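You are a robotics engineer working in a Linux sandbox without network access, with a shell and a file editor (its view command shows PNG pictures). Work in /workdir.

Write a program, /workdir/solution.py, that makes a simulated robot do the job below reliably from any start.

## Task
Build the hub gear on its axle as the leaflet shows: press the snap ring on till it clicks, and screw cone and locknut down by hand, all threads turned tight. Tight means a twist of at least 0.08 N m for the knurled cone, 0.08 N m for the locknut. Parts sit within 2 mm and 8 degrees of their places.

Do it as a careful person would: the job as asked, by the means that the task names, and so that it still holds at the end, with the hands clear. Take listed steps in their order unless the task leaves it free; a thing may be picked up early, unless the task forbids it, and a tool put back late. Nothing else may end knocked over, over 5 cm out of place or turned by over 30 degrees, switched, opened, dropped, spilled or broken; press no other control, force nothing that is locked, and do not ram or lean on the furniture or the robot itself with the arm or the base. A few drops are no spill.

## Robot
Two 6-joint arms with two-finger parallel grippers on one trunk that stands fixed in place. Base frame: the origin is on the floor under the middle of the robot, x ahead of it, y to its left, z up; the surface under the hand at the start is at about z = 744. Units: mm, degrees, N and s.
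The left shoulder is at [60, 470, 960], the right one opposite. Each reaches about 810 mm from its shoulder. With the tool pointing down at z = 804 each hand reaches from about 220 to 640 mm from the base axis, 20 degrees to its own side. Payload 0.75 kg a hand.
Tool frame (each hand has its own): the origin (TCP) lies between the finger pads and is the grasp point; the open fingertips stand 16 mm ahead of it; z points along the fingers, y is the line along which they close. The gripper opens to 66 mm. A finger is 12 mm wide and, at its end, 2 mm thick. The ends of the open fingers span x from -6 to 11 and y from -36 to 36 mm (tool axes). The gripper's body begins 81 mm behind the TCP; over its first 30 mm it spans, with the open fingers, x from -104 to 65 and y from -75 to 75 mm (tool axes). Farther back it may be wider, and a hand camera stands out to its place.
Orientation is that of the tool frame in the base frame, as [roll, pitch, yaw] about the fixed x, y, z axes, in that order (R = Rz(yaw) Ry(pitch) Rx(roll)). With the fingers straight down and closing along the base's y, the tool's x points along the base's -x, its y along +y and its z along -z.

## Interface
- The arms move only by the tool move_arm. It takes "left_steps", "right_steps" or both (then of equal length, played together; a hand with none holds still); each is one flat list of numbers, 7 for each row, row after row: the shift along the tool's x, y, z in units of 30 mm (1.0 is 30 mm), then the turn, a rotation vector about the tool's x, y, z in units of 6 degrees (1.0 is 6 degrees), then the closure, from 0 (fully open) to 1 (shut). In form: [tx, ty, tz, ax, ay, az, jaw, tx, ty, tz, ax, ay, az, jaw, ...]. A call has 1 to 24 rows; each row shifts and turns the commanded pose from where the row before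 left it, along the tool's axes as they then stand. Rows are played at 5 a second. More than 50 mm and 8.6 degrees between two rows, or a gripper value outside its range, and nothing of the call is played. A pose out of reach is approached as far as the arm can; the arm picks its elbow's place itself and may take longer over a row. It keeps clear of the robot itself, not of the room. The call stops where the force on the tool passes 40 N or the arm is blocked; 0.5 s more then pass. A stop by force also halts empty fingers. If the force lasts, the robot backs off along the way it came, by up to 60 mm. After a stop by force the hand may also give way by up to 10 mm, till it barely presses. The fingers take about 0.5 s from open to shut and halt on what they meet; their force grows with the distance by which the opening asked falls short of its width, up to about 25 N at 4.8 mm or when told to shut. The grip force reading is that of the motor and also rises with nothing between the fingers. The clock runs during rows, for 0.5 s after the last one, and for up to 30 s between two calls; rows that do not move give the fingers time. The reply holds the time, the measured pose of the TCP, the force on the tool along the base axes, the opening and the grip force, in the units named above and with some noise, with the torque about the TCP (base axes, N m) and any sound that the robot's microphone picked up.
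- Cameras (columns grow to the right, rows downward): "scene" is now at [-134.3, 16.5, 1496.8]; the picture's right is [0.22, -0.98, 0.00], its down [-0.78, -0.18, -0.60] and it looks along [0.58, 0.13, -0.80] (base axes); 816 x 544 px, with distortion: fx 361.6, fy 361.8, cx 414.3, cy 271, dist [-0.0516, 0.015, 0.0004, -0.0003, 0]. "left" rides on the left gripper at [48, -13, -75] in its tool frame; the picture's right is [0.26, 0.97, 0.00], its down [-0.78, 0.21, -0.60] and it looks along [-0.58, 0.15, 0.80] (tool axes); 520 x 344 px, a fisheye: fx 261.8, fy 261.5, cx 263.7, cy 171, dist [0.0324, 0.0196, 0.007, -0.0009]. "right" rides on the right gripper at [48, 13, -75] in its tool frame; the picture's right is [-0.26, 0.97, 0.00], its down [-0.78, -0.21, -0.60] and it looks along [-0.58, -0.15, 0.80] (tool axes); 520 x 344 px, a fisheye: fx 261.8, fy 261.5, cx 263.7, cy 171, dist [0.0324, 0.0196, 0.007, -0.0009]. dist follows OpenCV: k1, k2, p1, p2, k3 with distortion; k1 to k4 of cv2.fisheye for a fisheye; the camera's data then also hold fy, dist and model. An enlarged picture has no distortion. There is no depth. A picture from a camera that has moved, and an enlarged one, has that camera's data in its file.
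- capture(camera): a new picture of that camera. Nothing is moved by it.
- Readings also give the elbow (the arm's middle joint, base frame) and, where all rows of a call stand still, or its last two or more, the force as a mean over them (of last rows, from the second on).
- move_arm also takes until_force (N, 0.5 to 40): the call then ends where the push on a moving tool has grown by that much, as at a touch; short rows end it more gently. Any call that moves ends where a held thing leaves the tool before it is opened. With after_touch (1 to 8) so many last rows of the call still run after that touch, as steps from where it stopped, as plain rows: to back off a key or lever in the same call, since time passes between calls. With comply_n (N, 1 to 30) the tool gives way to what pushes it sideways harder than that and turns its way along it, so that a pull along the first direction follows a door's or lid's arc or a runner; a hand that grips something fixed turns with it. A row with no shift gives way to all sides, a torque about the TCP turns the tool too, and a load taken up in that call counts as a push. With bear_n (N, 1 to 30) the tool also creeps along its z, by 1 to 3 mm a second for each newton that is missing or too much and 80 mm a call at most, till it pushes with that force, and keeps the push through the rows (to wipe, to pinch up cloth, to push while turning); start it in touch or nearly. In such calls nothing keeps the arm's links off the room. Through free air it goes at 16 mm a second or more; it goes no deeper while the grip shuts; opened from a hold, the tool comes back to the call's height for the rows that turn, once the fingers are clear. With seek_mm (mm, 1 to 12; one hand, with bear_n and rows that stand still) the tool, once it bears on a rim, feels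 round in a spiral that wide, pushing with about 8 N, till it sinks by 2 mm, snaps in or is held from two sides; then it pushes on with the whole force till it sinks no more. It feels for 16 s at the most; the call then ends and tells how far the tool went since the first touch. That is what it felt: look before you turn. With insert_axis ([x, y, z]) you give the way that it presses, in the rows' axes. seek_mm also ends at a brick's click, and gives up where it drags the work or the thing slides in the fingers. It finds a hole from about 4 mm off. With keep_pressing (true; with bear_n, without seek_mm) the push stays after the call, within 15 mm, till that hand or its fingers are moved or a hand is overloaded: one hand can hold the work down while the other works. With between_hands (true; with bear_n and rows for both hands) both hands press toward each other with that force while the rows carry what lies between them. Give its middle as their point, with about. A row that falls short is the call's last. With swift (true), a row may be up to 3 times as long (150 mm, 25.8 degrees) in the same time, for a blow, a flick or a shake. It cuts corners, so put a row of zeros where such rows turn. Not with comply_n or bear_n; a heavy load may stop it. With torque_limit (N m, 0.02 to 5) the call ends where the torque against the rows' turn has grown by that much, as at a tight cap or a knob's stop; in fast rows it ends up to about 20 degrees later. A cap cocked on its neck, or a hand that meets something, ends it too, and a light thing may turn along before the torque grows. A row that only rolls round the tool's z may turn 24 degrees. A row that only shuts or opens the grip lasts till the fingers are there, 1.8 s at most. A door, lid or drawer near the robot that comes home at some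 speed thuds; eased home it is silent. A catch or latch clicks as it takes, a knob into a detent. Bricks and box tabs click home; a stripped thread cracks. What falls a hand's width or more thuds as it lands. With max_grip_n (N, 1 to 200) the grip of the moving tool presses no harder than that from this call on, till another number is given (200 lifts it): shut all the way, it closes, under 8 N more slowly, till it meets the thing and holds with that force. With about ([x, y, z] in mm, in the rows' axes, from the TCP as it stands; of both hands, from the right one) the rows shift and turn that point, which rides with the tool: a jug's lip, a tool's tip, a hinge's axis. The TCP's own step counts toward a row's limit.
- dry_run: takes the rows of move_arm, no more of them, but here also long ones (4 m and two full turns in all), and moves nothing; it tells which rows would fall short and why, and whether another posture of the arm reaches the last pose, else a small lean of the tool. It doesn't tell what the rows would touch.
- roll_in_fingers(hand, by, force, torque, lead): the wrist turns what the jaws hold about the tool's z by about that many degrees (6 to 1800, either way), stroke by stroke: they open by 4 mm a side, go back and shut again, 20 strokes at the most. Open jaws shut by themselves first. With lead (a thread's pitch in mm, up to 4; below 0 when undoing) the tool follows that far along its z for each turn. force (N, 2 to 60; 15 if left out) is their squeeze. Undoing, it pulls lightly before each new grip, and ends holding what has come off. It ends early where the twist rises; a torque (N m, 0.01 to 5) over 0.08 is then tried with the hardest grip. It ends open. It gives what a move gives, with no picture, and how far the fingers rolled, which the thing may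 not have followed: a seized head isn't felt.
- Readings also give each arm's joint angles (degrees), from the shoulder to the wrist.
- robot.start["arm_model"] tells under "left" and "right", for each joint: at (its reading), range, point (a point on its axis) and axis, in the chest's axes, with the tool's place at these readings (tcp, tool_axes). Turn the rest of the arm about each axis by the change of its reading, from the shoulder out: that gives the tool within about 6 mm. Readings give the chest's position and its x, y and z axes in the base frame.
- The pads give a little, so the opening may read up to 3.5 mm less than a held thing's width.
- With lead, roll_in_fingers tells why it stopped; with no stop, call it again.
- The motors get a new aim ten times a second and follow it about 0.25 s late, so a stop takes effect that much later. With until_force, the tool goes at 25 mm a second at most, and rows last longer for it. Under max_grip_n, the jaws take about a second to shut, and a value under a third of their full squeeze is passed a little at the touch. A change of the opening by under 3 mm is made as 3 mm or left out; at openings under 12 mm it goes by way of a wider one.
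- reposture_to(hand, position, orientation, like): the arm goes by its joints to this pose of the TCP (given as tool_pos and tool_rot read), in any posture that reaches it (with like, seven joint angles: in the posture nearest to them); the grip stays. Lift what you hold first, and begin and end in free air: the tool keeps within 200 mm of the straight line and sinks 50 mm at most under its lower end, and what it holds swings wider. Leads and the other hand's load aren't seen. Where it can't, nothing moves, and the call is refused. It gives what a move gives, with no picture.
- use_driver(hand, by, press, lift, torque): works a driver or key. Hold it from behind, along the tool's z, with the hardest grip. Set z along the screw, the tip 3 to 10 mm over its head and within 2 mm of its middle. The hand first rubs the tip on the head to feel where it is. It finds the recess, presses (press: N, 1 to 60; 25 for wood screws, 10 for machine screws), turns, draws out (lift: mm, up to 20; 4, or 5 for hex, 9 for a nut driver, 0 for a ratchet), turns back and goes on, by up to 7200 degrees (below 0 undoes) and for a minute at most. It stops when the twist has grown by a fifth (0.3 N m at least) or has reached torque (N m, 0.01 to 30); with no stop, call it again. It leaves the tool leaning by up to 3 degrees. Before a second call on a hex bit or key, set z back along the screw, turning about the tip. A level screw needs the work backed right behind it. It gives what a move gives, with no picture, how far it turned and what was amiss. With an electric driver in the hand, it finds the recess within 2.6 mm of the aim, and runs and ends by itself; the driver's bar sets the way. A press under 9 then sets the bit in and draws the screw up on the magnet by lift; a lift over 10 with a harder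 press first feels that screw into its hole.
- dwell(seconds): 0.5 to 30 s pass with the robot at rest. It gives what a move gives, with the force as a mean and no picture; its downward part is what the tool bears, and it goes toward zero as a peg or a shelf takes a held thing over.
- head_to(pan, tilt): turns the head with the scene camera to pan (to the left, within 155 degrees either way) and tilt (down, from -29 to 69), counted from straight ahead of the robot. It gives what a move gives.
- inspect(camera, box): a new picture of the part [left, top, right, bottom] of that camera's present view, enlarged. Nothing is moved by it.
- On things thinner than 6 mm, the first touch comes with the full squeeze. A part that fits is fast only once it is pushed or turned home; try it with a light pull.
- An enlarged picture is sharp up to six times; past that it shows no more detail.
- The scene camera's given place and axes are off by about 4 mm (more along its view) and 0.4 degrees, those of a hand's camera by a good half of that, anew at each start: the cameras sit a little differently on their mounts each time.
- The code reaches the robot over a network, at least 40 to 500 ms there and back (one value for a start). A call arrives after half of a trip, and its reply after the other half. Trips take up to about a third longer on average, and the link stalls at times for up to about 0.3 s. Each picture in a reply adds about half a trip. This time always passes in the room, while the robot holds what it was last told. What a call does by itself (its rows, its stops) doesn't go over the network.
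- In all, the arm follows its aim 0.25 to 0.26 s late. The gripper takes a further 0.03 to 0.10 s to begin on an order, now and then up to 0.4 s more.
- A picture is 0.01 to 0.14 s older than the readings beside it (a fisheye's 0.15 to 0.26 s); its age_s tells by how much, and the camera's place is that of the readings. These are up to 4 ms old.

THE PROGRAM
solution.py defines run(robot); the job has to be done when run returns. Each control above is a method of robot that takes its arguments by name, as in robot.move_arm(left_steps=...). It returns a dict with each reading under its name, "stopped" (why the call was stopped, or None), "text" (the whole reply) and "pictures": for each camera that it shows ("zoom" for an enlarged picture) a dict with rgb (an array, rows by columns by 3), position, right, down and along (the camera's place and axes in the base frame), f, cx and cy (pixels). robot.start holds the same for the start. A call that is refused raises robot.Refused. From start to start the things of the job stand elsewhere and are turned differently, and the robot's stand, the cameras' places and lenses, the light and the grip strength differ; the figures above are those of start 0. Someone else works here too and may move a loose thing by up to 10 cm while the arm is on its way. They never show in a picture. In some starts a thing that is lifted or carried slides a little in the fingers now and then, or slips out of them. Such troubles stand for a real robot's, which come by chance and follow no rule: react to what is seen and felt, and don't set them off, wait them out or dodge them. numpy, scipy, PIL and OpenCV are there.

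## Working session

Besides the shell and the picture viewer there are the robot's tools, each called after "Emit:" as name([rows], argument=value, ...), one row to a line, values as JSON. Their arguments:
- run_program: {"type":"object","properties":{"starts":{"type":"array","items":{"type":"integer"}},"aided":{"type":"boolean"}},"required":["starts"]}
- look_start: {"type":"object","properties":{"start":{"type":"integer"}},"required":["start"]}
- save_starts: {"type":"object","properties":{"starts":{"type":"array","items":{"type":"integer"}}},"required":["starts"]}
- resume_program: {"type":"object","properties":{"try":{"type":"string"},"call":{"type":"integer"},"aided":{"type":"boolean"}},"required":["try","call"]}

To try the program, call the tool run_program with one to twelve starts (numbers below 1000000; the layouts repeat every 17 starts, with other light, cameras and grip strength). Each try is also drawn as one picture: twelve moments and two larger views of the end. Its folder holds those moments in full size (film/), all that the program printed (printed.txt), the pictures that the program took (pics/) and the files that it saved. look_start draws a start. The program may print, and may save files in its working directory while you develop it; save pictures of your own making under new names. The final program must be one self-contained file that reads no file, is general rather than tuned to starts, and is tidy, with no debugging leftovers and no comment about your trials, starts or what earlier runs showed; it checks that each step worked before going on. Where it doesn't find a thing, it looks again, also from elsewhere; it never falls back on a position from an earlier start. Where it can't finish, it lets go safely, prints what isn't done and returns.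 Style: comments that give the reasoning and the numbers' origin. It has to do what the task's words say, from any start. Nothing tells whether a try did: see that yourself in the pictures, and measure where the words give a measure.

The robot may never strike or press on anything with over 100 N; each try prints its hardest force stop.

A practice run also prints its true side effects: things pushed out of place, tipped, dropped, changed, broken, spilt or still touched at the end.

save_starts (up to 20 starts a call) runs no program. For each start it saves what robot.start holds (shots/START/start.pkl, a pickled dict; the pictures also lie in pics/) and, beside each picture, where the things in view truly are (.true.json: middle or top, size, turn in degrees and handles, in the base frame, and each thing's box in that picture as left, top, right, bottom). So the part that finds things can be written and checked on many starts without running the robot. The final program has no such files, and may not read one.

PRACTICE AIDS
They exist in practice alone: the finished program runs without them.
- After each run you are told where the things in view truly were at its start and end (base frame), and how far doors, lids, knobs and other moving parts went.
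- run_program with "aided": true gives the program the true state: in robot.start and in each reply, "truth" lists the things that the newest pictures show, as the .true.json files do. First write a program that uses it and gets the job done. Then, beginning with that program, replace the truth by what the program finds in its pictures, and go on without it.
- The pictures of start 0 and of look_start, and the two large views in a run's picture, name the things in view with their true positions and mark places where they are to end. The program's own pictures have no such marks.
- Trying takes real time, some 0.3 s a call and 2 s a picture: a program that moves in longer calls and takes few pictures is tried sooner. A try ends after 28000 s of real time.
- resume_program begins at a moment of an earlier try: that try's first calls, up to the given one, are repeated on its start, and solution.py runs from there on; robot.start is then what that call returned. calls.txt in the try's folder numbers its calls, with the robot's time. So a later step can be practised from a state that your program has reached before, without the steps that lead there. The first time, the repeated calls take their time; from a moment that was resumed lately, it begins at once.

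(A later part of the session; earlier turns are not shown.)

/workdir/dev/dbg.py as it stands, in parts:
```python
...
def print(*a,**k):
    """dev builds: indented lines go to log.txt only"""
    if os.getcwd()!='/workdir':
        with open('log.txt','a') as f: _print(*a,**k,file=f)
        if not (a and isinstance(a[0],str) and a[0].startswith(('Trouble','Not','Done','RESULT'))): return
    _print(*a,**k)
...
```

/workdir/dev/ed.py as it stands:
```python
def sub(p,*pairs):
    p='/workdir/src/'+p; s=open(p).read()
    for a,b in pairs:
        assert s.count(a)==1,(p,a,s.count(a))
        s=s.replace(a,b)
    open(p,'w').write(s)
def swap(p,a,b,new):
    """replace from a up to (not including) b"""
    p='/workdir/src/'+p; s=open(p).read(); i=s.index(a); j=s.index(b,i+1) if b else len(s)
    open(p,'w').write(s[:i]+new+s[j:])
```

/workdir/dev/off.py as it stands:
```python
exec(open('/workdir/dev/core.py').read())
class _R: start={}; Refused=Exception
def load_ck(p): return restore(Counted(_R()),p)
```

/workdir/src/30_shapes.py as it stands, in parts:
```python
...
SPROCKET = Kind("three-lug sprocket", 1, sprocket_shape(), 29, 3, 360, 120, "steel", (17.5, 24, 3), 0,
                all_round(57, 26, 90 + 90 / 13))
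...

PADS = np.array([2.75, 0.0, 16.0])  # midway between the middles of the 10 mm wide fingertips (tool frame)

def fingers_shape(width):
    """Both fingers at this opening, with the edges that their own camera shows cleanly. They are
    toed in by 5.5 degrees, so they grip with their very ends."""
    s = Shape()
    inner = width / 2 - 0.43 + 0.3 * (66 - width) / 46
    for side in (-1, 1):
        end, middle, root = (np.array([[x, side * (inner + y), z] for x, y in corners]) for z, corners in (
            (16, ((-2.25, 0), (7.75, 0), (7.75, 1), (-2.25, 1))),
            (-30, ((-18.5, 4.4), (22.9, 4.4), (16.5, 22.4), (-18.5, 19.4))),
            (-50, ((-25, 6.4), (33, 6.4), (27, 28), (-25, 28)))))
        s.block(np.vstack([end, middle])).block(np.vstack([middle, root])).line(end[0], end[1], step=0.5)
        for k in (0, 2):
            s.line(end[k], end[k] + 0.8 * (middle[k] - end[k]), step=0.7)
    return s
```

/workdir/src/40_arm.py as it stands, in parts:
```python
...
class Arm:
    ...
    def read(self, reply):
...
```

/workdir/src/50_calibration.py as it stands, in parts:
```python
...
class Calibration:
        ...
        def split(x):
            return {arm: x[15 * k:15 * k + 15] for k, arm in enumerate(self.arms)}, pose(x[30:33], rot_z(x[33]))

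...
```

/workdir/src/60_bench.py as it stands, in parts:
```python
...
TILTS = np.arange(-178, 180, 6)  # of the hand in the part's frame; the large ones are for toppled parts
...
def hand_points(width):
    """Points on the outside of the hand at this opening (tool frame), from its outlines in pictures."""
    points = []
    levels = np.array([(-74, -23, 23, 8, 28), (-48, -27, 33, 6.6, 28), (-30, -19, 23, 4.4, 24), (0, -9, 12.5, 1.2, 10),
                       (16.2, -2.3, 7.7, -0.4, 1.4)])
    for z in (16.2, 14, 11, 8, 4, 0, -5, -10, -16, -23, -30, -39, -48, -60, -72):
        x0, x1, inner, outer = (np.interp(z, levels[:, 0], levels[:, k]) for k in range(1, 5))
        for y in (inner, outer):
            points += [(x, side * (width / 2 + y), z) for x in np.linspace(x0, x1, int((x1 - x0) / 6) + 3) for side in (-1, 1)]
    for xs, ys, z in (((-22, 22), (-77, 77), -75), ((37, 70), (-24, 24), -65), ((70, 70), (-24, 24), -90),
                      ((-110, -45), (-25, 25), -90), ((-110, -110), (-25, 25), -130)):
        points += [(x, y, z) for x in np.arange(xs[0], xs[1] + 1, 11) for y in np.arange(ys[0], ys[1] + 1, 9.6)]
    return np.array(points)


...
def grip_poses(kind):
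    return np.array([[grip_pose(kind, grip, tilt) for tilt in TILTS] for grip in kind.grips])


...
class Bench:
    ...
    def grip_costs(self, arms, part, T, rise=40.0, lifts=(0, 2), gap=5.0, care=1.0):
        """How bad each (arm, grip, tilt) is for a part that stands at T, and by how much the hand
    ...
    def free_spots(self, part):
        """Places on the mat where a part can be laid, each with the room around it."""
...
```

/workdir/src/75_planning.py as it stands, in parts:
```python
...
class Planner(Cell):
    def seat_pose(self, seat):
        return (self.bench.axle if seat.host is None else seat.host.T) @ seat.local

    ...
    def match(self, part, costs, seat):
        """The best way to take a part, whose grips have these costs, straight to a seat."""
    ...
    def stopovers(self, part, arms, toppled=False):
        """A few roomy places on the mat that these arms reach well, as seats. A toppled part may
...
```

```bash
cd /workdir && python3 - <<'E'
import glob,re,numpy as np
np.set_printoptions(suppress=True,precision=2,linewidth=200)
D={}
for f in sorted(glob.glob('runs/0[34]*/log.txt')):
    s=f.split('start')[1].split('/')[0]
    for l in open(f):
        m=re.match(r'(left|right) \[([^\]]*)\]',l)
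        if m:
            v=np.array(m[2].split(),float)
            if len(v)==15: D[s,m[1]]=v
for side in ('left','right'):
    V=np.array([v for k,v in D.items() if k[1]==side]); print(side,len(V),'\n mean',V.mean(0),'\n sd  ',V.std(0))
E
```

```text
left 23 
 mean [-0.22  0.12  0.04  0.64 -0.37  0.97 -0.16  0.04 -0.1  -0.11  0.56  1.49  0.11  0.07  0.02] 
 sd   [0.71 0.48 0.58 2.02 1.3  2.39 0.16 0.17 0.06 1.37 1.04 2.72 0.11 0.14 0.12]
right 23 
 mean [ 0.03 -0.2   0.4  -0.65  0.25  0.76 -0.06 -0.13 -0.08  0.03 -0.38  1.61  0.11 -0.07 -0.03] 
 sd   [0.67 0.43 0.47 1.49 1.16 2.52 0.18 0.32 0.07 1.82 1.55 2.8  0.13 0.12 0.1 ]
```

```bash
cd /workdir && python3 - <<'E'
exec(open('/workdir/dev/ed.py').read())
sub('30_shapes.py',("PADS = np.array([2.75, 0.0, 16.0])","PADS = np.array([3.65, 0.0, 16.0])"),
("    inner = width / 2 - 0.43 + 0.3 * (66 - width) / 46\n",""),
("side * (inner + y)","side * (width / 2 + y)"),
("((-2.25, 0), (7.75, 0), (7.75, 1), (-2.25, 1))","((-1.4, 0), (8.7, 0), (8.7, 1), (-1.4, 1))"),
("((-18.5, 4.4), (22.9, 4.4), (16.5, 22.4), (-18.5, 19.4))","((-17.9, 4.4), (24.1, 4.4), (17.6, 22.6), (-17.9, 19.6))"),
("((-25, 6.4), (33, 6.4), (27, 28), (-25, 28))","((-24.5, 6.4), (34, 6.4), (28, 28), (-24.5, 28))"))
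sub('60_bench.py',("""[(-74, -23, 23, 8, 28), (-48, -27, 33, 6.6, 28), (-30, -19, 23, 4.4, 24), (0, -9, 12.5, 1.2, 10),
                       (16.2, -2.3, 7.7, -0.4, 1.4)]""","""[(-74, -22, 24, 8, 28), (-48, -26, 34, 6.6, 28), (-30, -18, 24, 4.4, 24), (0, -8, 13.4, 1.5, 10),
                       (16.2, -1.4, 8.7, 0, 1.6)]"""))
E
cat > dev/s8.py <<'E'
exec(open('/workdir/dev/off.py').read())
job=load_ck('runs/047_start31/ck/t_923.pkl'); b=job.bench
p=[p for p in b.parts if p.kind is SPROCKET][0]
print(p.T,b.axle[2,3])
for lifts in ((0,),(2,),(3,),(5,),(20,)):
    c=b.grip_costs(job.arms,p,p.T,lifts=lifts)[0]; print(lifts,c.min(),np.isfinite(c).sum())
job=load_ck('runs/047_start37/ck/t_190.pkl'); b=job.bench
arm=job.arms[1]; part=arm.part
likeness = (grip_poses(part.kind)[..., :3, :3] * arm.held[:3, :3].T).sum((-1, -2))
g,t=np.unravel_index(likeness.argmax(),likeness.shape); print(g,TILTS[t])
print(len(b.free_spots(part)))
for s in job.stopovers(part,[arm]): print(job.seat_pose(s)[:3,3],np.isfinite(s.costs[1,:,t]).sum(),np.isfinite(s.costs[1]).sum())
E
python3 dev/s8.py
```

```text
[[  0.97   0.24   0.   522.42]
 [ -0.24   0.97  -0.   212.37]
 [ -0.     0.     1.   743.  ]
 [  0.     0.     0.     1.  ]] 744.9352244518167
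(0,) inf 0
(2,) inf 0
(3,) 3.245131774928081 221
(5,) 2.442389560793864 265
(20,) 5.876964633366274 281
35 -40
2
[ 572.43 -230.22  744.61] 4 326
[ 572.43 -230.22  744.61] 4 326
```

```bash
cd /workdir; ls; wc -l src/*; ls dev; ls runs | tail -20
```

```text
dev
m0.jpg
m0.png
m1.png
pics
runs
shots
solution.py
src
src_bak_044
start0
    89 src/10_math.py
   330 src/20_vision.py
   240 src/30_shapes.py
   293 src/40_arm.py
   100 src/50_calibration.py
   193 src/55_finding.py
   166 src/60_bench.py
   215 src/70_survey.py
   120 src/75_planning.py
   251 src/80_handling.py
   115 src/85_fastening.py
   134 src/90_job.py
  2246 total
__pycache__
a1.py
a2.py
a3.py
a31.py
a32.py
a4.py
a5.py
a6.py
a7.py
a8.py
b1.py
b2.py
b3.py
b4.py
b5.py
b6.py
b7.py
ba.py
basefits.pkl
basefits2.pkl
build.py
c1.py
c2.py
c3.py
c4.py
c5.py
c6.py
core.py
dbg.py
ed.py
f1.pkl
f1.py
fits.py
kin.py
mont.py
mv.py
off.py
pio.py
plot.py
s1.py
s2.pkl
s2.py
s3.pkl
s3.py
s4.pkl
s4.py
s5.pkl
s5.py
s6.py
s7.py
s8.py
seq.py
sumry.py
truth.py
x1.py
x2.py
x3.py
x30.py
x31.py
x32.py
x33.py
x34.py
x4.py
x40.py
x41.py
x42.py
x43.py
x44.py
x45.py
x46.py
x47.py
x5.py
x6.py
x7.py
x8.py
x9.py
045_start33
045_start34
045_start35
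045_start36
045_start37
046_start30
046_start31
046_start32
046_start34
046_start35
047_start30
047_start31
047_start33
047_start34
047_start35
047_start37
048_start31
048_start33
048_start34
048_start37
```

```bash
cd /workdir; cat src/10_math.py src/20_vision.py
```

```text
import math
from copy import copy
from functools import cache
from itertools import permutations, product

import cv2
import numpy as np
from scipy.optimize import least_squares
from scipy.spatial import ConvexHull
from scipy.spatial.transform import Rotation

# ---------------------------------------------------------------------------------------------
# Frames. Lengths are in mm, angles in degrees; a pose is a 4 x 4 matrix.
# ---------------------------------------------------------------------------------------------

DEG = math.pi / 180
UP = np.array([0.0, 0.0, 1.0])


def rot(vector):
    return cv2.Rodrigues(np.asarray(vector, float) * DEG)[0]


def rotvec(matrix):
    return Rotation.from_matrix(matrix).as_rotvec() / DEG


def rot_y(angle):
    return rot([0, angle, 0])


def rot_z(angle):
    return rot([0, 0, angle])


def pose(position=(0, 0, 0), rotation=None):
    T = np.eye(4)
    T[:3, 3] = position
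    if rotation is not None:
        T[:3, :3] = rotation
    return T


def inverse(T):
    return pose(-T[:3, :3].T @ T[:3, 3], T[:3, :3].T)


def apply(T, points):
    return np.asarray(points, float) @ T[:3, :3].T + T[:3, 3]


def shifted(T, shift):
    return pose(T[:3, 3] + shift, T[:3, :3])


def turned(T, vector, about):
    """T turned by a rotation vector (base axes) about a point."""
    R = rot(vector)
    return pose(about + R @ (T[:3, 3] - about), R @ T[:3, :3])


def unit(v):
    return v / (np.linalg.norm(v, axis=-1, keepdims=True) + 1e-12)


def norm(v):
    return float(np.linalg.norm(v))


def wrap(angle, period=360.0):
    return (angle + period / 2) % period - period / 2


def heading(v):
    return math.atan2(v[1], v[0]) / DEG


def polar(radius, angle, z=0.0):
    return np.array([radius * math.cos(angle * DEG), radius * math.sin(angle * DEG), z])


def lean_of(T):
    return math.acos(np.clip(T[2, 2], -1, 1)) / DEG


def yaw_of(T):
    return math.atan2(T[1, 0] - T[0, 1], T[0, 0] + T[1, 1]) / DEG


# ---------------------------------------------------------------------------------------------
# Seeing. Each thing is a wire model; its pose is found by laying the wires on the picture's
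# edges. This needs no colour thresholds, so the light and the cameras' colour casts matter little.
# ---------------------------------------------------------------------------------------------

CHANCE = 0.25  # how well a wrong pose's edges match at best, on average


class Shape:
    """Edges to look for, and the solids that can hide them, in the thing's own frame."""

    def __init__(self):
        self.points, self.tangents = np.zeros((0, 3)), np.zeros((0, 3))
        self.tags = np.zeros(0, int)
        self.barrels, self.wires, self.tubes, self.blocks = [], [], [], []

    def _edge(self, points, tangents, tag):
        self.points = np.vstack([self.points, points])
        self.tangents = np.vstack([self.tangents, unit(tangents)])
        self.tags = np.append(self.tags, np.full(len(points), tag))
        return self

    def circle(self, radius, z, at=(0, 0), tag=0, span=(0, 360), step=1.0):
        count = max(6, int(np.clip(2 * math.pi * radius / step, 28, 120) * (span[1] - span[0]) / 360))
        a = (span[0] + (np.arange(count) + 0.5) / count * (span[1] - span[0])) * DEG
        c, s = np.cos(a), np.sin(a)
        return self._edge(np.stack([at[0] + radius * c, at[1] + radius * s, 0 * a + z], 1),
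                          np.stack([-s, c, 0 * a], 1), tag)

    def line(self, a, b, tag=0, step=1.0):
        a, b = np.asarray(a, float), np.asarray(b, float)
        count = max(1, int(round(norm(b - a) / step)))
        t = (np.arange(count)[:, None] + 0.5) / count
        return self._edge(a + t * (b - a), np.tile(b - a, (count, 1)), tag)

    def outline(self, corners, z, tag=0, step=1.0):
        for a, b in zip(corners, np.roll(corners, -1, 0)):
            self.line([a[0], a[1], z], [b[0], b[1], z], tag, step)
        return self

    def barrel(self, radius, z0, z1, at=(0, 0), tag=0):
        """A cylinder's two side contours, which depend on where it is seen from."""
        self.barrels.append((radius, z0, z1, np.asarray(at, float), tag))
        return self

    def wire(self, radius, thickness, z):
        """A ring of round wire, whose two contours likewise depend on the view."""
        self.wires.append((radius, thickness, z))
        return self

    def tube(self, inner, outer, z0, z1, at=(0, 0)):
        self.tubes.append((inner, outer, z0, z1, np.asarray(at, float)))
        return self

    def block(self, corners):
        """A convex solid, kept as its faces' planes."""
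        self.blocks.append(ConvexHull(np.asarray(corners, float)).equations)
        return self

    def prism(self, corners, z0, z1):
        return self.block([[x, y, z] for x, y in corners for z in (z0, z1)])

    def add(self, other, T):
        """Take in another shape that stands upright at T, but for its tagged edges."""
        plain, z = other.tags == 0, T[2, 3]
        self._edge(apply(T, other.points[plain]), other.tangents[plain] @ T[:3, :3].T, 0)
        self.barrels += [(r, z0 + z, z1 + z, apply(T, [*at, 0])[:2], 0) for r, z0, z1, at, tag in other.barrels if not tag]
        self.tubes += [(r0, r1, z0 + z, z1 + z, apply(T, [*at, 0])[:2]) for r0, r1, z0, z1, at in other.tubes]
        self.blocks += [planes @ inverse(T) for planes in other.blocks]
        return self

    def edges(self, eye):
        points, tangents, tags = [self.points], [self.tangents], [self.tags]
        for radius, z0, z1, at, tag in self.barrels:
            way = eye[:2] - at
            if norm(way) > 1.2 * radius:
                count = int(np.clip((z1 - z0) / 0.8, 3, 30))
                z = z0 + (np.arange(count) + 0.5) / count * (z1 - z0)
                for side in (-1, 1):
                    foot = polar(radius, heading(way) + side * math.acos(radius / norm(way)) / DEG)
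                    points.append(foot + [at[0], at[1], 0] + z[:, None] * UP)
                    tangents.append(np.tile(UP, (count, 1)))
                    tags.append(np.full(count, tag))
        for radius, thickness, z in self.wires:
            core = np.array([polar(radius, a, z) for a in range(0, 360, 3)])
            along = unit(np.cross(UP, core))
            for side in (-0.5, 0.5):
                points.append(core + side * thickness * unit(np.cross(along, eye - core)))
                tangents.append(along)
                tags.append(np.zeros(len(core), int))
        return np.vstack(points), np.vstack(tangents), np.concatenate(tags)

    def holds(self, points):
        """Which points lie more than a mm deep in one of the solids."""
        held = np.zeros(len(points), bool)
        for inner, outer, z0, z1, at in self.tubes:
            r, z = np.linalg.norm(points[:, :2] - at, axis=1), points[:, 2]
            held |= (r > inner + (inner > 0)) & (r < outer - 1) & (z > z0 + 1) & (z < z1 - 1)
        for planes in self.blocks:
            held |= (points @ planes[:, :3].T + planes[:, 3]).max(1) < -1
        return held

    def hides(self, points, eye, grow):
        """Which points lie behind one of the solids, these being grown by so many mm."""
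        way = eye - points
        hidden = np.zeros(len(points), bool)
        rise = np.where(np.abs(way[:, 2]) < 1e-6, 1e-6, way[:, 2])
        for inner, outer, z0, z1, at in self.tubes:
            ta, tb = (z0 - grow - points[:, 2]) / rise, (z1 + grow - points[:, 2]) / rise
            t0, t1 = np.maximum(np.minimum(ta, tb), 0), np.minimum(np.maximum(ta, tb), 1)
            p, w = points[:, :2] - at, way[:, :2]
            nearest = np.minimum(np.maximum(-(p * w).sum(1) / ((w * w).sum(1) + 1e-9), t0), t1)
            r0, r1, least = (np.linalg.norm(p + t[:, None] * w, axis=1) for t in (t0, t1, nearest))
            hidden |= (t0 < t1) & (least < outer + grow) & (np.maximum(r0, r1) > inner - grow - (inner == 0))
        for planes in self.blocks:
            out, rate = points @ planes[:, :3].T + planes[:, 3] - grow, way @ planes[:, :3].T
            t = -out / np.where(np.abs(rate) < 1e-9, 1e-9, rate)
            hidden |= np.where(rate < 0, t, 0).max(1).clip(0) < np.where(rate >= 0, t, 1).min(1).clip(None, 1)
        return hidden


class View:
    """An enlarged picture (it has no distortion) with the pose that its camera is taken to have."""

    def __init__(self, picture, camera=None):
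        self.camera = camera_pose(picture) if camera is None else camera
        self.f, self.centre = picture["f"], np.array([picture["cx"], picture["cy"]])
        self.rgb = np.asarray(picture["rgb"], np.float32)
        self.size = np.array(self.rgb.shape[1::-1])
        # The square root evens out the contrast of dark and of bright parts.
        self.image = cv2.GaussianBlur(16 * np.sqrt(self.rgb + 8), (0, 0), 0.8)
        self._fields = {}

    def project(self, points):
        p = (np.asarray(points, float) - self.camera[:3, 3]) @ self.camera[:3, :3]
        return self.f * p[..., :2] / np.maximum(p[..., 2:], 1.0) + self.centre

    def ray(self, pixel):
        return self.camera[:3, :3] @ np.append((np.asarray(pixel) - self.centre) / self.f, 1)

    def on_level(self, pixel, z):
        way = self.ray(pixel)
        return self.camera[:3, 3] + way * (z - self.camera[2, 3]) / way[2]

    def scale(self, point):
        """Pixels per mm at a point."""
        return self.f / max(1.0, (point - self.camera[:3, 3]) @ self.camera[:3, 2])

    def inside(self, pixels, margin=3):
        return ((pixels > margin) & (pixels < self.size - 1 - margin)).all(-1)

    def sample(self, pixels, image=None):
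        pixels = np.asarray(pixels, np.float32)
        flat = pixels.reshape(len(pixels), -1, 2)
        got = cv2.remap(self.image if image is None else image, flat[..., 0], flat[..., 1],
                        cv2.INTER_LINEAR, borderMode=cv2.BORDER_REPLICATE)
        return got.reshape(pixels.shape[:-1] + (-1,))

    def field(self, shrink):
        if shrink not in self._fields:
            small = cv2.resize(self.image, None, fx=1 / shrink, fy=1 / shrink, interpolation=cv2.INTER_AREA)
            self._fields[shrink] = edge_field(small)
        return self._fields[shrink]

    def visible(self, shape, T, others=(), tags=None):
        """The shape's edge points (base frame) that nothing hides, with their tangents."""
        eye = apply(inverse(T), self.camera[:3, 3])
        points, tangents, tag = shape.edges(eye)
        keep = ~shape.hides(points, eye, -0.08)
        if tags is not None:
            keep &= np.isin(tag, tags)
        points, tangents, tag = apply(T, points[keep]), tangents[keep] @ T[:3, :3].T, tag[keep]
        keep = (points - self.camera[:3, 3]) @ self.camera[:3, 2] > 10
        for other, place, grow in others:
            back = inverse(place)
            keep &= ~other.hides(apply(back, points), apply(back, self.camera[:3, 3]), grow)
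        return points[keep], tangents[keep], tag[keep]

    def normals(self, points, tangents):
        pixels = self.project(points)
        along = unit(self.project(points + 0.1 * tangents) - pixels)
        return pixels, np.stack([-along[:, 1], along[:, 0]], 1)


def camera_pose(picture):
    u, _, vt = np.linalg.svd(np.stack([picture[k] for k in ("right", "down", "along")], 1))
    return pose(picture["position"], u @ vt)


def edge_field(image, floor=2.5):
    """Each pixel's edge direction as a doubled angle, so that dark-to-light and light-to-dark
    count alike. Its length saturates, so a faint true edge counts about as much as a glaring one."""
    gx, gy = (cv2.Sobel(image, cv2.CV_32F, *d, scale=1 / 8) for d in ((1, 0), (0, 1)))
    xx, yy, xy = (gx * gx).mean(2), (gy * gy).mean(2), (gx * gy).mean(2)
    return np.dstack([xx - yy, 2 * xy]) / (xx + yy + floor ** 2)[..., None]


def doubled(normals):
    return np.stack([normals[:, 0] ** 2 - normals[:, 1] ** 2, 2 * normals[:, 0] * normals[:, 1]], 1)


def slide_scores(field, pixels, normals, reach):
    """How well the edges fit for every shift of up to so many pixels."""
    low = np.floor(pixels.min(0)).astype(int)
    cell = np.round(pixels - low).astype(int)
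    pattern = np.zeros((cell[:, 1].max() + 1, cell[:, 0].max() + 1, 2), np.float32)
    np.add.at(pattern, (cell[:, 1], cell[:, 0]), doubled(normals) / len(pixels))
    move = np.float32([[1, 0, reach - low[0]], [0, 1, reach - low[1]]])
    window = cv2.warpAffine(field, move, (pattern.shape[1] + 2 * reach, pattern.shape[0] + 2 * reach),
                            flags=cv2.INTER_NEAREST)
    return cv2.matchTemplate(window, pattern, cv2.TM_CCORR)


def slide(view, shape, guesses, reach_mm, others=(), tags=None, shrink=2):
    """The best of the guessed poses, each shifted across the line of sight to where it fits best.
    The edges' evidence is summed, or a pose would win merely by hiding those that do not fit."""
    best = (-np.inf, guesses[0])
    for T in guesses:
        points, tangents, _ = view.visible(shape, T, others, tags)
        if len(points) < 8:
            continue
        middle = points.mean(0)
        scale = view.scale(middle)
        reach = int(reach_mm * scale / shrink) + 1
        pixels, normals = view.normals(points, tangents)
        keep = view.inside(pixels, -reach * shrink)
        if keep.sum() < 8:
            continue
        scores = slide_scores(view.field(shrink), (pixels[keep] + 0.5) / shrink - 0.5, normals[keep], reach)
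        row, column = np.unravel_index(scores.argmax(), scores.shape)
        total = (scores[row, column] - CHANCE) * keep.sum()
        if total > best[0]:
            best = (total, shifted(T, view.camera[:3, :2] @ [column - reach, row - reach] * shrink / scale))
    return best[1]


def matches(view, shape, T, others=()):
    """For each edge point in view, how well an edge of the picture runs along it, from -1 to 1."""
    pixels, normals = view.normals(*view.visible(shape, T, others)[:2])
    keep = view.inside(pixels)
    if keep.sum() < 8:
        return np.zeros(1)
    shrink = 1 if view.scale(T[:3, 3]) < 5 else 2
    found = view.sample((pixels[keep] + 0.5) / shrink - 0.5, view.field(shrink))
    return (found * doubled(normals[keep])).sum(1)


def agreement(view, shape, T, others=()):
    """About 0.8 for a right pose."""
    return float(matches(view, shape, T, others).mean())


def evidence(view, shape, T, others=()):
    return float((matches(view, shape, T, others) - CHANCE).sum())


def nearest_edges(view, pixels, normals, reach):
    """Along each normal: the offset of the likeliest edge, and that edge's strength."""
    steps = np.arange(-math.ceil(reach) - 2, math.ceil(reach) + 2.1, 0.5)
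    along = np.stack([normals[:, 1], -normals[:, 0]], 1)
    line = pixels[:, None] + steps[None, :, None] * normals[:, None]
    profile = sum(view.sample(line + k * along[:, None]) for k in (-1.5, 0, 1.5)) / 3
    slope = np.sqrt(((profile[:, 2:] - profile[:, :-2]) ** 2).mean(2))
    steps, mid = steps[2:-2], slope[:, 1:-1]
    peak = (mid >= slope[:, :-2]) & (mid > slope[:, 2:])
    merit = peak * mid / (mid + 6) * np.exp(-0.5 * (steps / (0.7 * reach)) ** 2)
    k, rows = merit.argmax(1), np.arange(len(pixels))
    a, b, c = slope[rows, k], slope[rows, k + 1], slope[rows, k + 2]
    offset = steps[k] + 0.25 * np.clip((a - c) / np.minimum(a - 2 * b + c, -1e-6), -1, 1)
    return offset, b * peak[rows, k]


class Fit:
    """A fitted pose, with the share of the edges that were found and the pose's covariance
    (shift of the thing's origin in mm, then turn about it in degrees; base axes)."""

    def __init__(self, T, share=0.0, count=0, info=None, prior=None):
        self.T, self.share, self.count = T, share, count
        self.info = np.zeros((6, 6)) if info is None else info
        self.cov = np.eye(6) * 1e4 if prior is None else np.linalg.inv(self.info + prior)


def spread(shift, lean, yaw, height=None):
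    """The information matrix of a guess with these standard deviations."""
    return np.diag(1 / np.array([shift, shift, shift if height is None else height, lean, lean, yaw]) ** 2)


def pose_step(T, start):
    return np.append(T[:3, 3] - start[:3, 3], rotvec(T[:3, :3] @ start[:3, :3].T))


def stepped(T, step):
    return pose(T[:3, 3] + step[:3], rot(step[3:]) @ T[:3, :3])


def refine(sights, shape, T, prior, expected=None, tags=None, reaches=(8, 5, 3, 3, 2, 2)):
    """Robust least squares of a shape's pose on the edges in one or more (view, hiders) pairs.
    The prior is the information matrix of the expected pose."""
    expected = T if expected is None else expected
    fit = Fit(T)
    for reach in reaches:
        rows, offsets, strengths = [], [], []
        for view, others in sights:
            points, tangents, _ = view.visible(shape, T, others, tags)
            pixels, normals = view.normals(points, tangents)
            keep = view.inside(pixels)
            if keep.any():
                points, pixels, normals = points[keep], pixels[keep], normals[keep]
                offset, strength = nearest_edges(view, pixels, normals, reach)
                rate = np.stack([((view.project(points + 0.01 * e) - pixels) * normals).sum(1) / 0.01
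                                 for e in np.eye(3)], 1)
                rows.append(np.hstack([rate, np.cross(points - T[:3, 3], rate) * DEG]))
                offsets.append(offset)
                strengths.append(strength)
        if sum(map(len, rows)) < 8:
            return Fit(T)
        J, offset, strength = np.vstack(rows), np.concatenate(offsets), np.concatenate(strengths)
        # Neighbouring points share their errors (bevels, glints), so one counts as 1.5 px.
        trust = strength ** 2 / (strength ** 2 + 2.5 ** 2) / 1.5 ** 2
        step = np.zeros(6)
        for _ in range(4):
            weight = trust * np.clip(1 - ((offset - J @ step) / (0.9 * reach)) ** 2, 0, 1) ** 2
            info = J.T @ (J * weight[:, None])
            step = np.linalg.solve(info + prior, J.T @ (weight * offset) - prior @ pose_step(T, expected))
        T = stepped(T, step)
        found = (np.abs(offset - J @ step) < 1.0) & (strength > 1.5)
        fit = Fit(T, float(found.mean()), int(found.sum()), info, prior)
    return fit
```

```bash
cd /workdir; cat src/30_shapes.py
```

```text
# ---------------------------------------------------------------------------------------------
# The kit. Sizes were measured in calibrated close-ups. A part's frame has its origin in the
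# middle of its underside and z along its axis.
# ---------------------------------------------------------------------------------------------

AXLE_TOP, AXLE_RADIUS, SUN_TOP = 116.0, 4.75, 54.0
PIN_CIRCLE = 16.8
PAWL = np.array([(7.51, -3.34), (7.51, -0.62), (-4.43, 3.24), (-7.42, 1.99), (-7.42, -2.07), (-5.47, -3.34)])
POCKET = np.array([(7.8, 13.77), (7.8, 17.0), (-4.5, 21.0), (-7.81, 19.58), (-7.81, 15.21), (-5.64, 13.77)])
POCKET_RADIUS = 17.45        # where the pawl's outline has equal play on all sides of the pocket
PLATE = 1  # the tag of the edges on the stand's base plate


def rectangle(a, b):
    return np.array([[a, b], [-a, b], [-a, -b], [a, -b]], float)


def teeth(count, root, tip, root_width, tip_width, phase=0.0):
    corners = ((root, -root_width), (tip, -tip_width), (tip, tip_width), (root, root_width))
    return np.array([polar(r, phase + k * 360 / count + w / 2 / r / DEG)[:2]
                     for k in range(count) for r, w in corners])


def axle_shape():
    s = Shape().outline(rectangle(31.84, 31.84), 3.9, PLATE, 2).prism(rectangle(31.84, 31.84), 0, 3.9)
    for corner in rectangle(25, 25):
        s.circle(3.96, 5.05, corner, PLATE)
    s.prism(rectangle(13.9, 17.8), 0, 24).circle(13.1, 25.8, tag=PLATE).tube(0, 13.1, 23, 25.8)
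    s.circle(9.35, 43).barrel(9.35, 29, 43).tube(0, 9.35, 24, 43)
    s.outline(teeth(21, 7.6, 9.28, 1.78, 0.86, -90), SUN_TOP, step=1.2).tube(0, 9.1, 43, SUN_TOP)
    s.barrel(4.68, 57, 92).tube(0, 4.68, 43, AXLE_TOP - 0.9)
    return s.circle(4.08, AXLE_TOP, step=0.6).barrel(4.74, 97, 114)


def cage_shape():
    s = Shape().circle(15.35, 5).circle(9.63, 5).circle(15.35, 1.46).circle(9.63, 1.46).tube(9.63, 15.35, 1.46, 5)
    for k in range(10):
        s.circle(2.27, 5, polar(12.5, 36 * k)[:2], tag=1)
    return s


def carrier_shape():
    s = Shape().circle(28.89, 9.7).circle(9.7, 10).circle(28.89, 0.5).barrel(28.89, 1, 9).tube(9.7, 28.89, 0.5, 10)
    for k in range(3):
        s.circle(3.13, 10, polar(PIN_CIRCLE, 90 + 120 * k)[:2], step=0.5)
    return s


def pin_shape():
    s = Shape().circle(2.11, 20).circle(3.02, 19).circle(3.02, 0.9).circle(2.11, 0).barrel(3.02, 1, 19)
    return s.tube(0, 3.02, 0.9, 19).tube(0, 2.11, 0, 20)


def planet_shape():
    s = Shape().circle(3.82, 10, step=0.5).circle(3.2, 9.37).tube(3.2, 8.4, 0, 9.37).tube(3.82, 7.3, 0, 10)
    return s.outline(teeth(21, 7.45, 8.54, 1.66, 1.3), 10, tag=1, step=0.6).barrel(9.08, 1, 9, tag=1)


def gear_ring_shape():
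    s = Shape().circle(29, 17).circle(29, 0.5).barrel(29, 1, 16).circle(24, 22).circle(24, 17)
    s.circle(11.3, 22).circle(11.3, 17).circle(5.92, 17).tube(5.92, 29, 0.5, 17).tube(11.3, 24, 10, 22)
    return s.outline(POCKET, 22, step=0.5).outline(-POCKET, 22, step=0.5)


def pawl_shape():
    s = Shape().outline(PAWL, 13, step=0.5).outline(PAWL, 0.9, step=0.8).prism(PAWL, 0.9, 13)
    for x, y in PAWL:
        s.line([x, y, 1], [x, y, 12.5])
    return s


def clutch_shape():
    s = Shape().circle(4.96, 12, step=0.6).circle(11.04, 0.86).barrel(11.04, 1, 8).tube(4.96, 11.04, 0.86, 8).tube(4.96, 7.53, 0, 12)
    for a in range(0, 360, 90):
        R = rot_z(a)
        s.circle(11.04, 12, span=(a - 15, a + 15), step=0.6).circle(7.53, 12, span=(a + 26, a + 64), step=0.6)
        s.circle(11.04, 8.05, span=(a + 18, a + 72), step=0.6)
        s.prism([(R @ [x, y, 0])[:2] for x in (6, 10.5) for y in (-3.17, 3.17)], 1, 12)
        for y in (-3.17, 3.17):
            s.line(R @ [7, y, 12], R @ [10.5, y, 12], step=0.5).line(R @ [10.57, y, 12], R @ [10.57, y, 8.2], step=0.7)
    return s


def ball_ring_shape():
    s = Shape().circle(29, 15.8).circle(29, 0.5).barrel(29, 1, 15).circle(21, 18).circle(16.5, 18)
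    return s.circle(16.1, 15).circle(9.55, 15).tube(9.55, 29, 0.5, 15).tube(16.5, 21, 10, 18)


def driver_shape():
    s = Shape().circle(4.92, 22, step=0.6).circle(21.06, 12).circle(21.06, 8).barrel(17.25, 12.5, 20.5)
    s.tube(4.9, 21.06, 8, 12).tube(4.9, 15, 0, 22).tube(4.9, 17.25, 12, 21)
    for a in (90, 210, 330):
        R = rot_z(a)
        s.circle(16.35, 22, span=(a + 13, a + 107)).circle(17.25, 21.1, span=(a + 13, a + 107))
        s.circle(17.25, 12, span=(a + 13, a + 107)).line(R @ [15.09, -3.25, 22], R @ [15.09, 3.25, 22], step=0.4)
        for y in (-3.25, 3.25):
            s.line(R @ [15.09, y, 22], R @ [16, y, 22], step=0.3).line(R @ [16.97, y, 21], R @ [16.97, y, 12.5], step=0.8)
    return s


def dust_ring_shape():
    return Shape().circle(27, 3).circle(17.34, 3).circle(27, 0).tube(17.34, 27, 0, 3)


def sprocket_shape():
    s = Shape().tube(17.55, 22.67, 0, 3)
    for k in range(13):
        R, between = rot_z(180 + k * 360 / 13), rot_z(180 + (k + 0.5) * 360 / 13)
        s.line(R @ [29.2, -1.83, 3], R @ [29.2, 1.83, 3], step=0.8).line(between @ [22.67, -0.8, 3], between @ [22.67, 0.8, 3])
        s.prism([(R @ [x, side * y, 0])[:2] for x, y in ((22, 2.9), (29.2, 1.83)) for side in (-1, 1)], 0, 3)
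        for side in (-1, 1):
            s.line(R @ [29.2, side * 1.83, 3], R @ [24.78, side * 2.54, 3], step=0.8)
    for a in (90, 210, 330):
        R = rot_z(a)
        s.circle(17.55, 3, span=(a + 10, a + 110)).line(R @ [15.45, -2.77, 3], R @ [15.45, 2.77, 3], step=0.3)
        for y in (-2.77, 2.77):
            s.line(R @ [15.45, y, 3], R @ [17.2, y, 3], step=0.3)
    return s


def snap_ring_shape():
    return Shape().wire(19.05, 2.55, 1.25).tube(18.2, 19.9, 0.4, 2.1)


def cone_shape():
    s = Shape().circle(11.86, 9).circle(5.39, 9, step=0.6).circle(4.97, 8.56)
    return s.circle(12.16, 1.4).barrel(12.21, 2, 8).tube(4.97, 11.86, 1.4, 8.56).tube(5.39, 11.86, 1.4, 9)


def nut_shape():
    corners = np.array([polar(9.87, 60 * k)[:2] for k in range(6)])
    s = Shape().circle(5.76, 8, step=0.6).circle(4.97, 7.25).outline(corners, 0.4).tube(4.97, 8.54, 0.4, 7.25)
    for k, (x, y) in enumerate(corners):
        R = rot_z(60 * k + 30)
        s.line([x, y, 1], [x, y, 7], step=0.7).line(R @ [8.54, -2.3, 8], R @ [8.54, 2.3, 8], step=0.5)
        s.circle(8.86, 8, span=(60 * k - 13, 60 * k + 13), step=0.6)
        s.prism([(R @ [u, v, 0])[:2] for u, v in ((6, 3.4), (6, -3.4), (8.54, 4.9), (8.54, -4.9))], 0.4, 7.3)
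    return s


class Grip:
    """The hand's bearing in the part's frame, the width between the fingers, the point between
    them, and by how much the line along which they close slopes."""

    def __init__(self, bearing, width, point=(0, 0), slope=0):
        self.bearing, self.width, self.point, self.slope = bearing, width, point, slope


def all_round(width, count=60, first=0.0):
    return [Grip(first + k * 360 / count, width) for k in range(count)]


class Kind:
    """A kind of part.
    period: its look repeats every so many degrees about its axis (0: it is round).
    turn: it may be built in turned by any multiple of this.
    face: the ring (inner radius, outer radius, height) that shows its tone from above.
    tip: how high over its underside the fingers end when they hold it.
    posts: upright cylinders (x, y, radius, top) that hold it, for keeping clear of it.
    falls: the attitudes in which it can lie when it has toppled."""

    def __init__(self, name, count, shape, radius, height, period, turn, tone, face, tip, grips, posts=None, falls=(),
                 corners=None):
        self.name, self.count, self.shape, self.radius, self.height = name, count, shape, radius, height
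        self.period, self.turn, self.tone, self.face, self.tip, self.grips = period, turn, tone, face, tip, grips
        self.posts, self.falls = np.array(posts or [(0, 0, radius, height)], float), falls
        if corners is None:
            bore = min(tube[0] for tube in shape.tubes)
            corners = [polar(r, a)[:2] for r in (radius, bore) for a in range(0, 360, 15)]
        self.rims = np.array([(x, y, z) for x, y in corners for z in (0, height)])

    def middle(self, T):
        return apply(T, [0, 0, self.height / 2])

    def lowest(self, T):
        return apply(T, self.rims)[:, 2].min()


ON_SIDE, ON_HEAD = rot([90, 0, 0]), rot([180, 0, 0])
AXLE = axle_shape()
CAGE = Kind("ball cage", 2, cage_shape(), 15.4, 6, 36, 36, "brass", (10, 15, 5), 2.2, all_round(30.7))
CARRIER = Kind("planet carrier", 1, carrier_shape(), 29, 10, 120, 120, "black", (11, 28, 10), 3.5, all_round(58))
PIN = Kind("planet pin", 3, pin_shape(), 3, 20, 0, 6, "steel", (0, 2.6, 20), 13.5, all_round(6), falls=[ON_SIDE])
PLANET = Kind("planet gear", 3, planet_shape(), 9.1, 10, 360 / 21, 6, "steel", (4, 8, 10), 4, all_round(17),
              falls=[ON_SIDE])
GEAR_RING = Kind("gear ring", 1, gear_ring_shape(), 29, 22, 180, 180, "blue", (12, 28, 19), 9, all_round(58),
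                 [(0, 0, 29, 17), (0, 0, 24, 22)])
# Only the first two grips, square on its ends, take a pawl into its pocket. The others serve to
# move it: on its sides, or askew where the axle is in the way. Its back slants by 18 degrees.
PAWL_GRIPS = ([Grip(bearing, 14.85, (0, -1.3)) for bearing in (90, 270)]
              + [Grip(bearing, 6.5, (-3, -0.1)) for bearing in (0, 180)]
              + [Grip(bearing, 16, (0, -1.3), slope) for bearing in (90, 270) for slope in (-22, 22)])
PAWL_KIND = Kind("pawl", 2, pawl_shape(), 8.2, 13, 360, 360, "black", (0, 4, 8), 8.5, PAWL_GRIPS,
                 [(-4.3, -0.1, 3.7, 13), (0, -0.8, 3.2, 13), (5, -1.7, 3, 13)],
                 [ON_SIDE, ON_SIDE.T @ rot_z(18), ON_HEAD], PAWL)
CLUTCH = Kind("bronze clutch", 1, clutch_shape(), 11, 12, 90, 90, "bronze", (5.5, 10.5, 10), 5.5, all_round(22),
              falls=[ON_SIDE, ON_HEAD])
BALL_RING = Kind("ball ring", 1, ball_ring_shape(), 29, 18, 0, 6, "steel", (11, 28, 16), 8, all_round(58),
                 [(0, 0, 29, 16), (0, 0, 21, 18)])
DRIVER = Kind("sprocket driver", 1, driver_shape(), 21, 22, 120, 120, "steel", (6, 17, 21), 15, all_round(34.4),
              [(0, 0, 21, 12), (0, 0, 17.2, 22)])
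DUST_RING = Kind("dust ring", 1, dust_ring_shape(), 27, 3, 0, 6, "black", (18, 26.5, 3), 0, all_round(54))
# With 13 teeth, each finger meets a tooth only where the grip lies a quarter of a pitch off one.
SPROCKET = Kind("three-lug sprocket", 1, sprocket_shape(), 29, 3, 360, 120, "steel", (17.5, 24, 3), 0,
                all_round(57, 26, 90 + 90 / 13))
SNAP_RING = Kind("snap ring", 1, snap_ring_shape(), 20.3, 2.5, 0, 360, "brass", (17.8, 20.2, 2), -0.5, all_round(40.6))
CONE = Kind("knurled cone", 1, cone_shape(), 12.2, 9, 0, 6, "blue", (5.5, 11.8, 9), 4.2, all_round(24.3), falls=[ON_SIDE])
NUT = Kind("locknut", 1, nut_shape(), 9.8, 8, 60, 60, "steel", (5.7, 8.8, 8), 3.5, all_round(17, 6, 30), falls=[ON_SIDE])
KINDS = (CAGE, CARRIER, PIN, PLANET, GEAR_RING, PAWL_KIND, CLUTCH, BALL_RING, DRIVER, DUST_RING, SPROCKET,
         SNAP_RING, CONE, NUT)

# The kit's mat is one piece with the axle stand and the pegs that parts are laid out on. In the
# axle's frame: its extent in x and y, and for each peg the kind it is for, x, y, the radius and
# height of its seat, and the radius and height of its stub.
MAT = ((-183, 143), (-197, 197))
PEGS = [(CAGE, -98, 168, 13.5, 6, 9.3, 9), (CAGE, -98, 105, 13.5, 6, 9.3, 9), (CARRIER, -23, 118, 14, 4, 9.3, 9),
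        (PIN, -160, 170, 8.5, 4, 0, 0), (PIN, -160, 127, 8.5, 4, 0, 0), (PIN, -160, 83.5, 8.5, 4, 0, 0),
        (PLANET, -161, 32, 6.3, 4, 2.7, 9), (PLANET, -161, -18, 6.3, 4, 2.7, 9), (PLANET, -161, -68, 6.3, 4, 2.7, 9),
        (CLUTCH, -98, 41.5, 8, 4, 4.3, 9), (CONE, -98, -22, 9, 4, 4.3, 9), (NUT, -98, -84, 7, 4, 4.3, 9),
        (DRIVER, -26, -112, 8.5, 4, 4.3, 12), (DUST_RING, 59, -165, 21, 8, 16.8, 11),
        (SPROCKET, 105, -70, 21, 10, 14.7, 13), (SNAP_RING, -98, -160, 18, 10, 17.2, 12.5)]

PADS = np.array([3.65, 0.0, 16.0])  # midway between the middles of the 10 mm wide fingertips (tool frame)


def fingers_shape(width):
    """Both fingers at this opening, with the edges that their own camera shows cleanly. They are
    toed in by 5.5 degrees, so they grip with their very ends."""
    s = Shape()
    for side in (-1, 1):
        end, middle, root = (np.array([[x, side * (width / 2 + y), z] for x, y in corners]) for z, corners in (
            (16, ((-1.4, 0), (8.7, 0), (8.7, 1), (-1.4, 1))),
            (-30, ((-17.9, 4.4), (24.1, 4.4), (17.6, 22.6), (-17.9, 19.6))),
            (-50, ((-24.5, 6.4), (34, 6.4), (28, 28), (-24.5, 28)))))
        s.block(np.vstack([end, middle])).block(np.vstack([middle, root])).line(end[0], end[1], step=0.5)
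        for k in (0, 2):
            s.line(end[k], end[k] + 0.8 * (middle[k] - end[k]), step=0.7)
    return s
```

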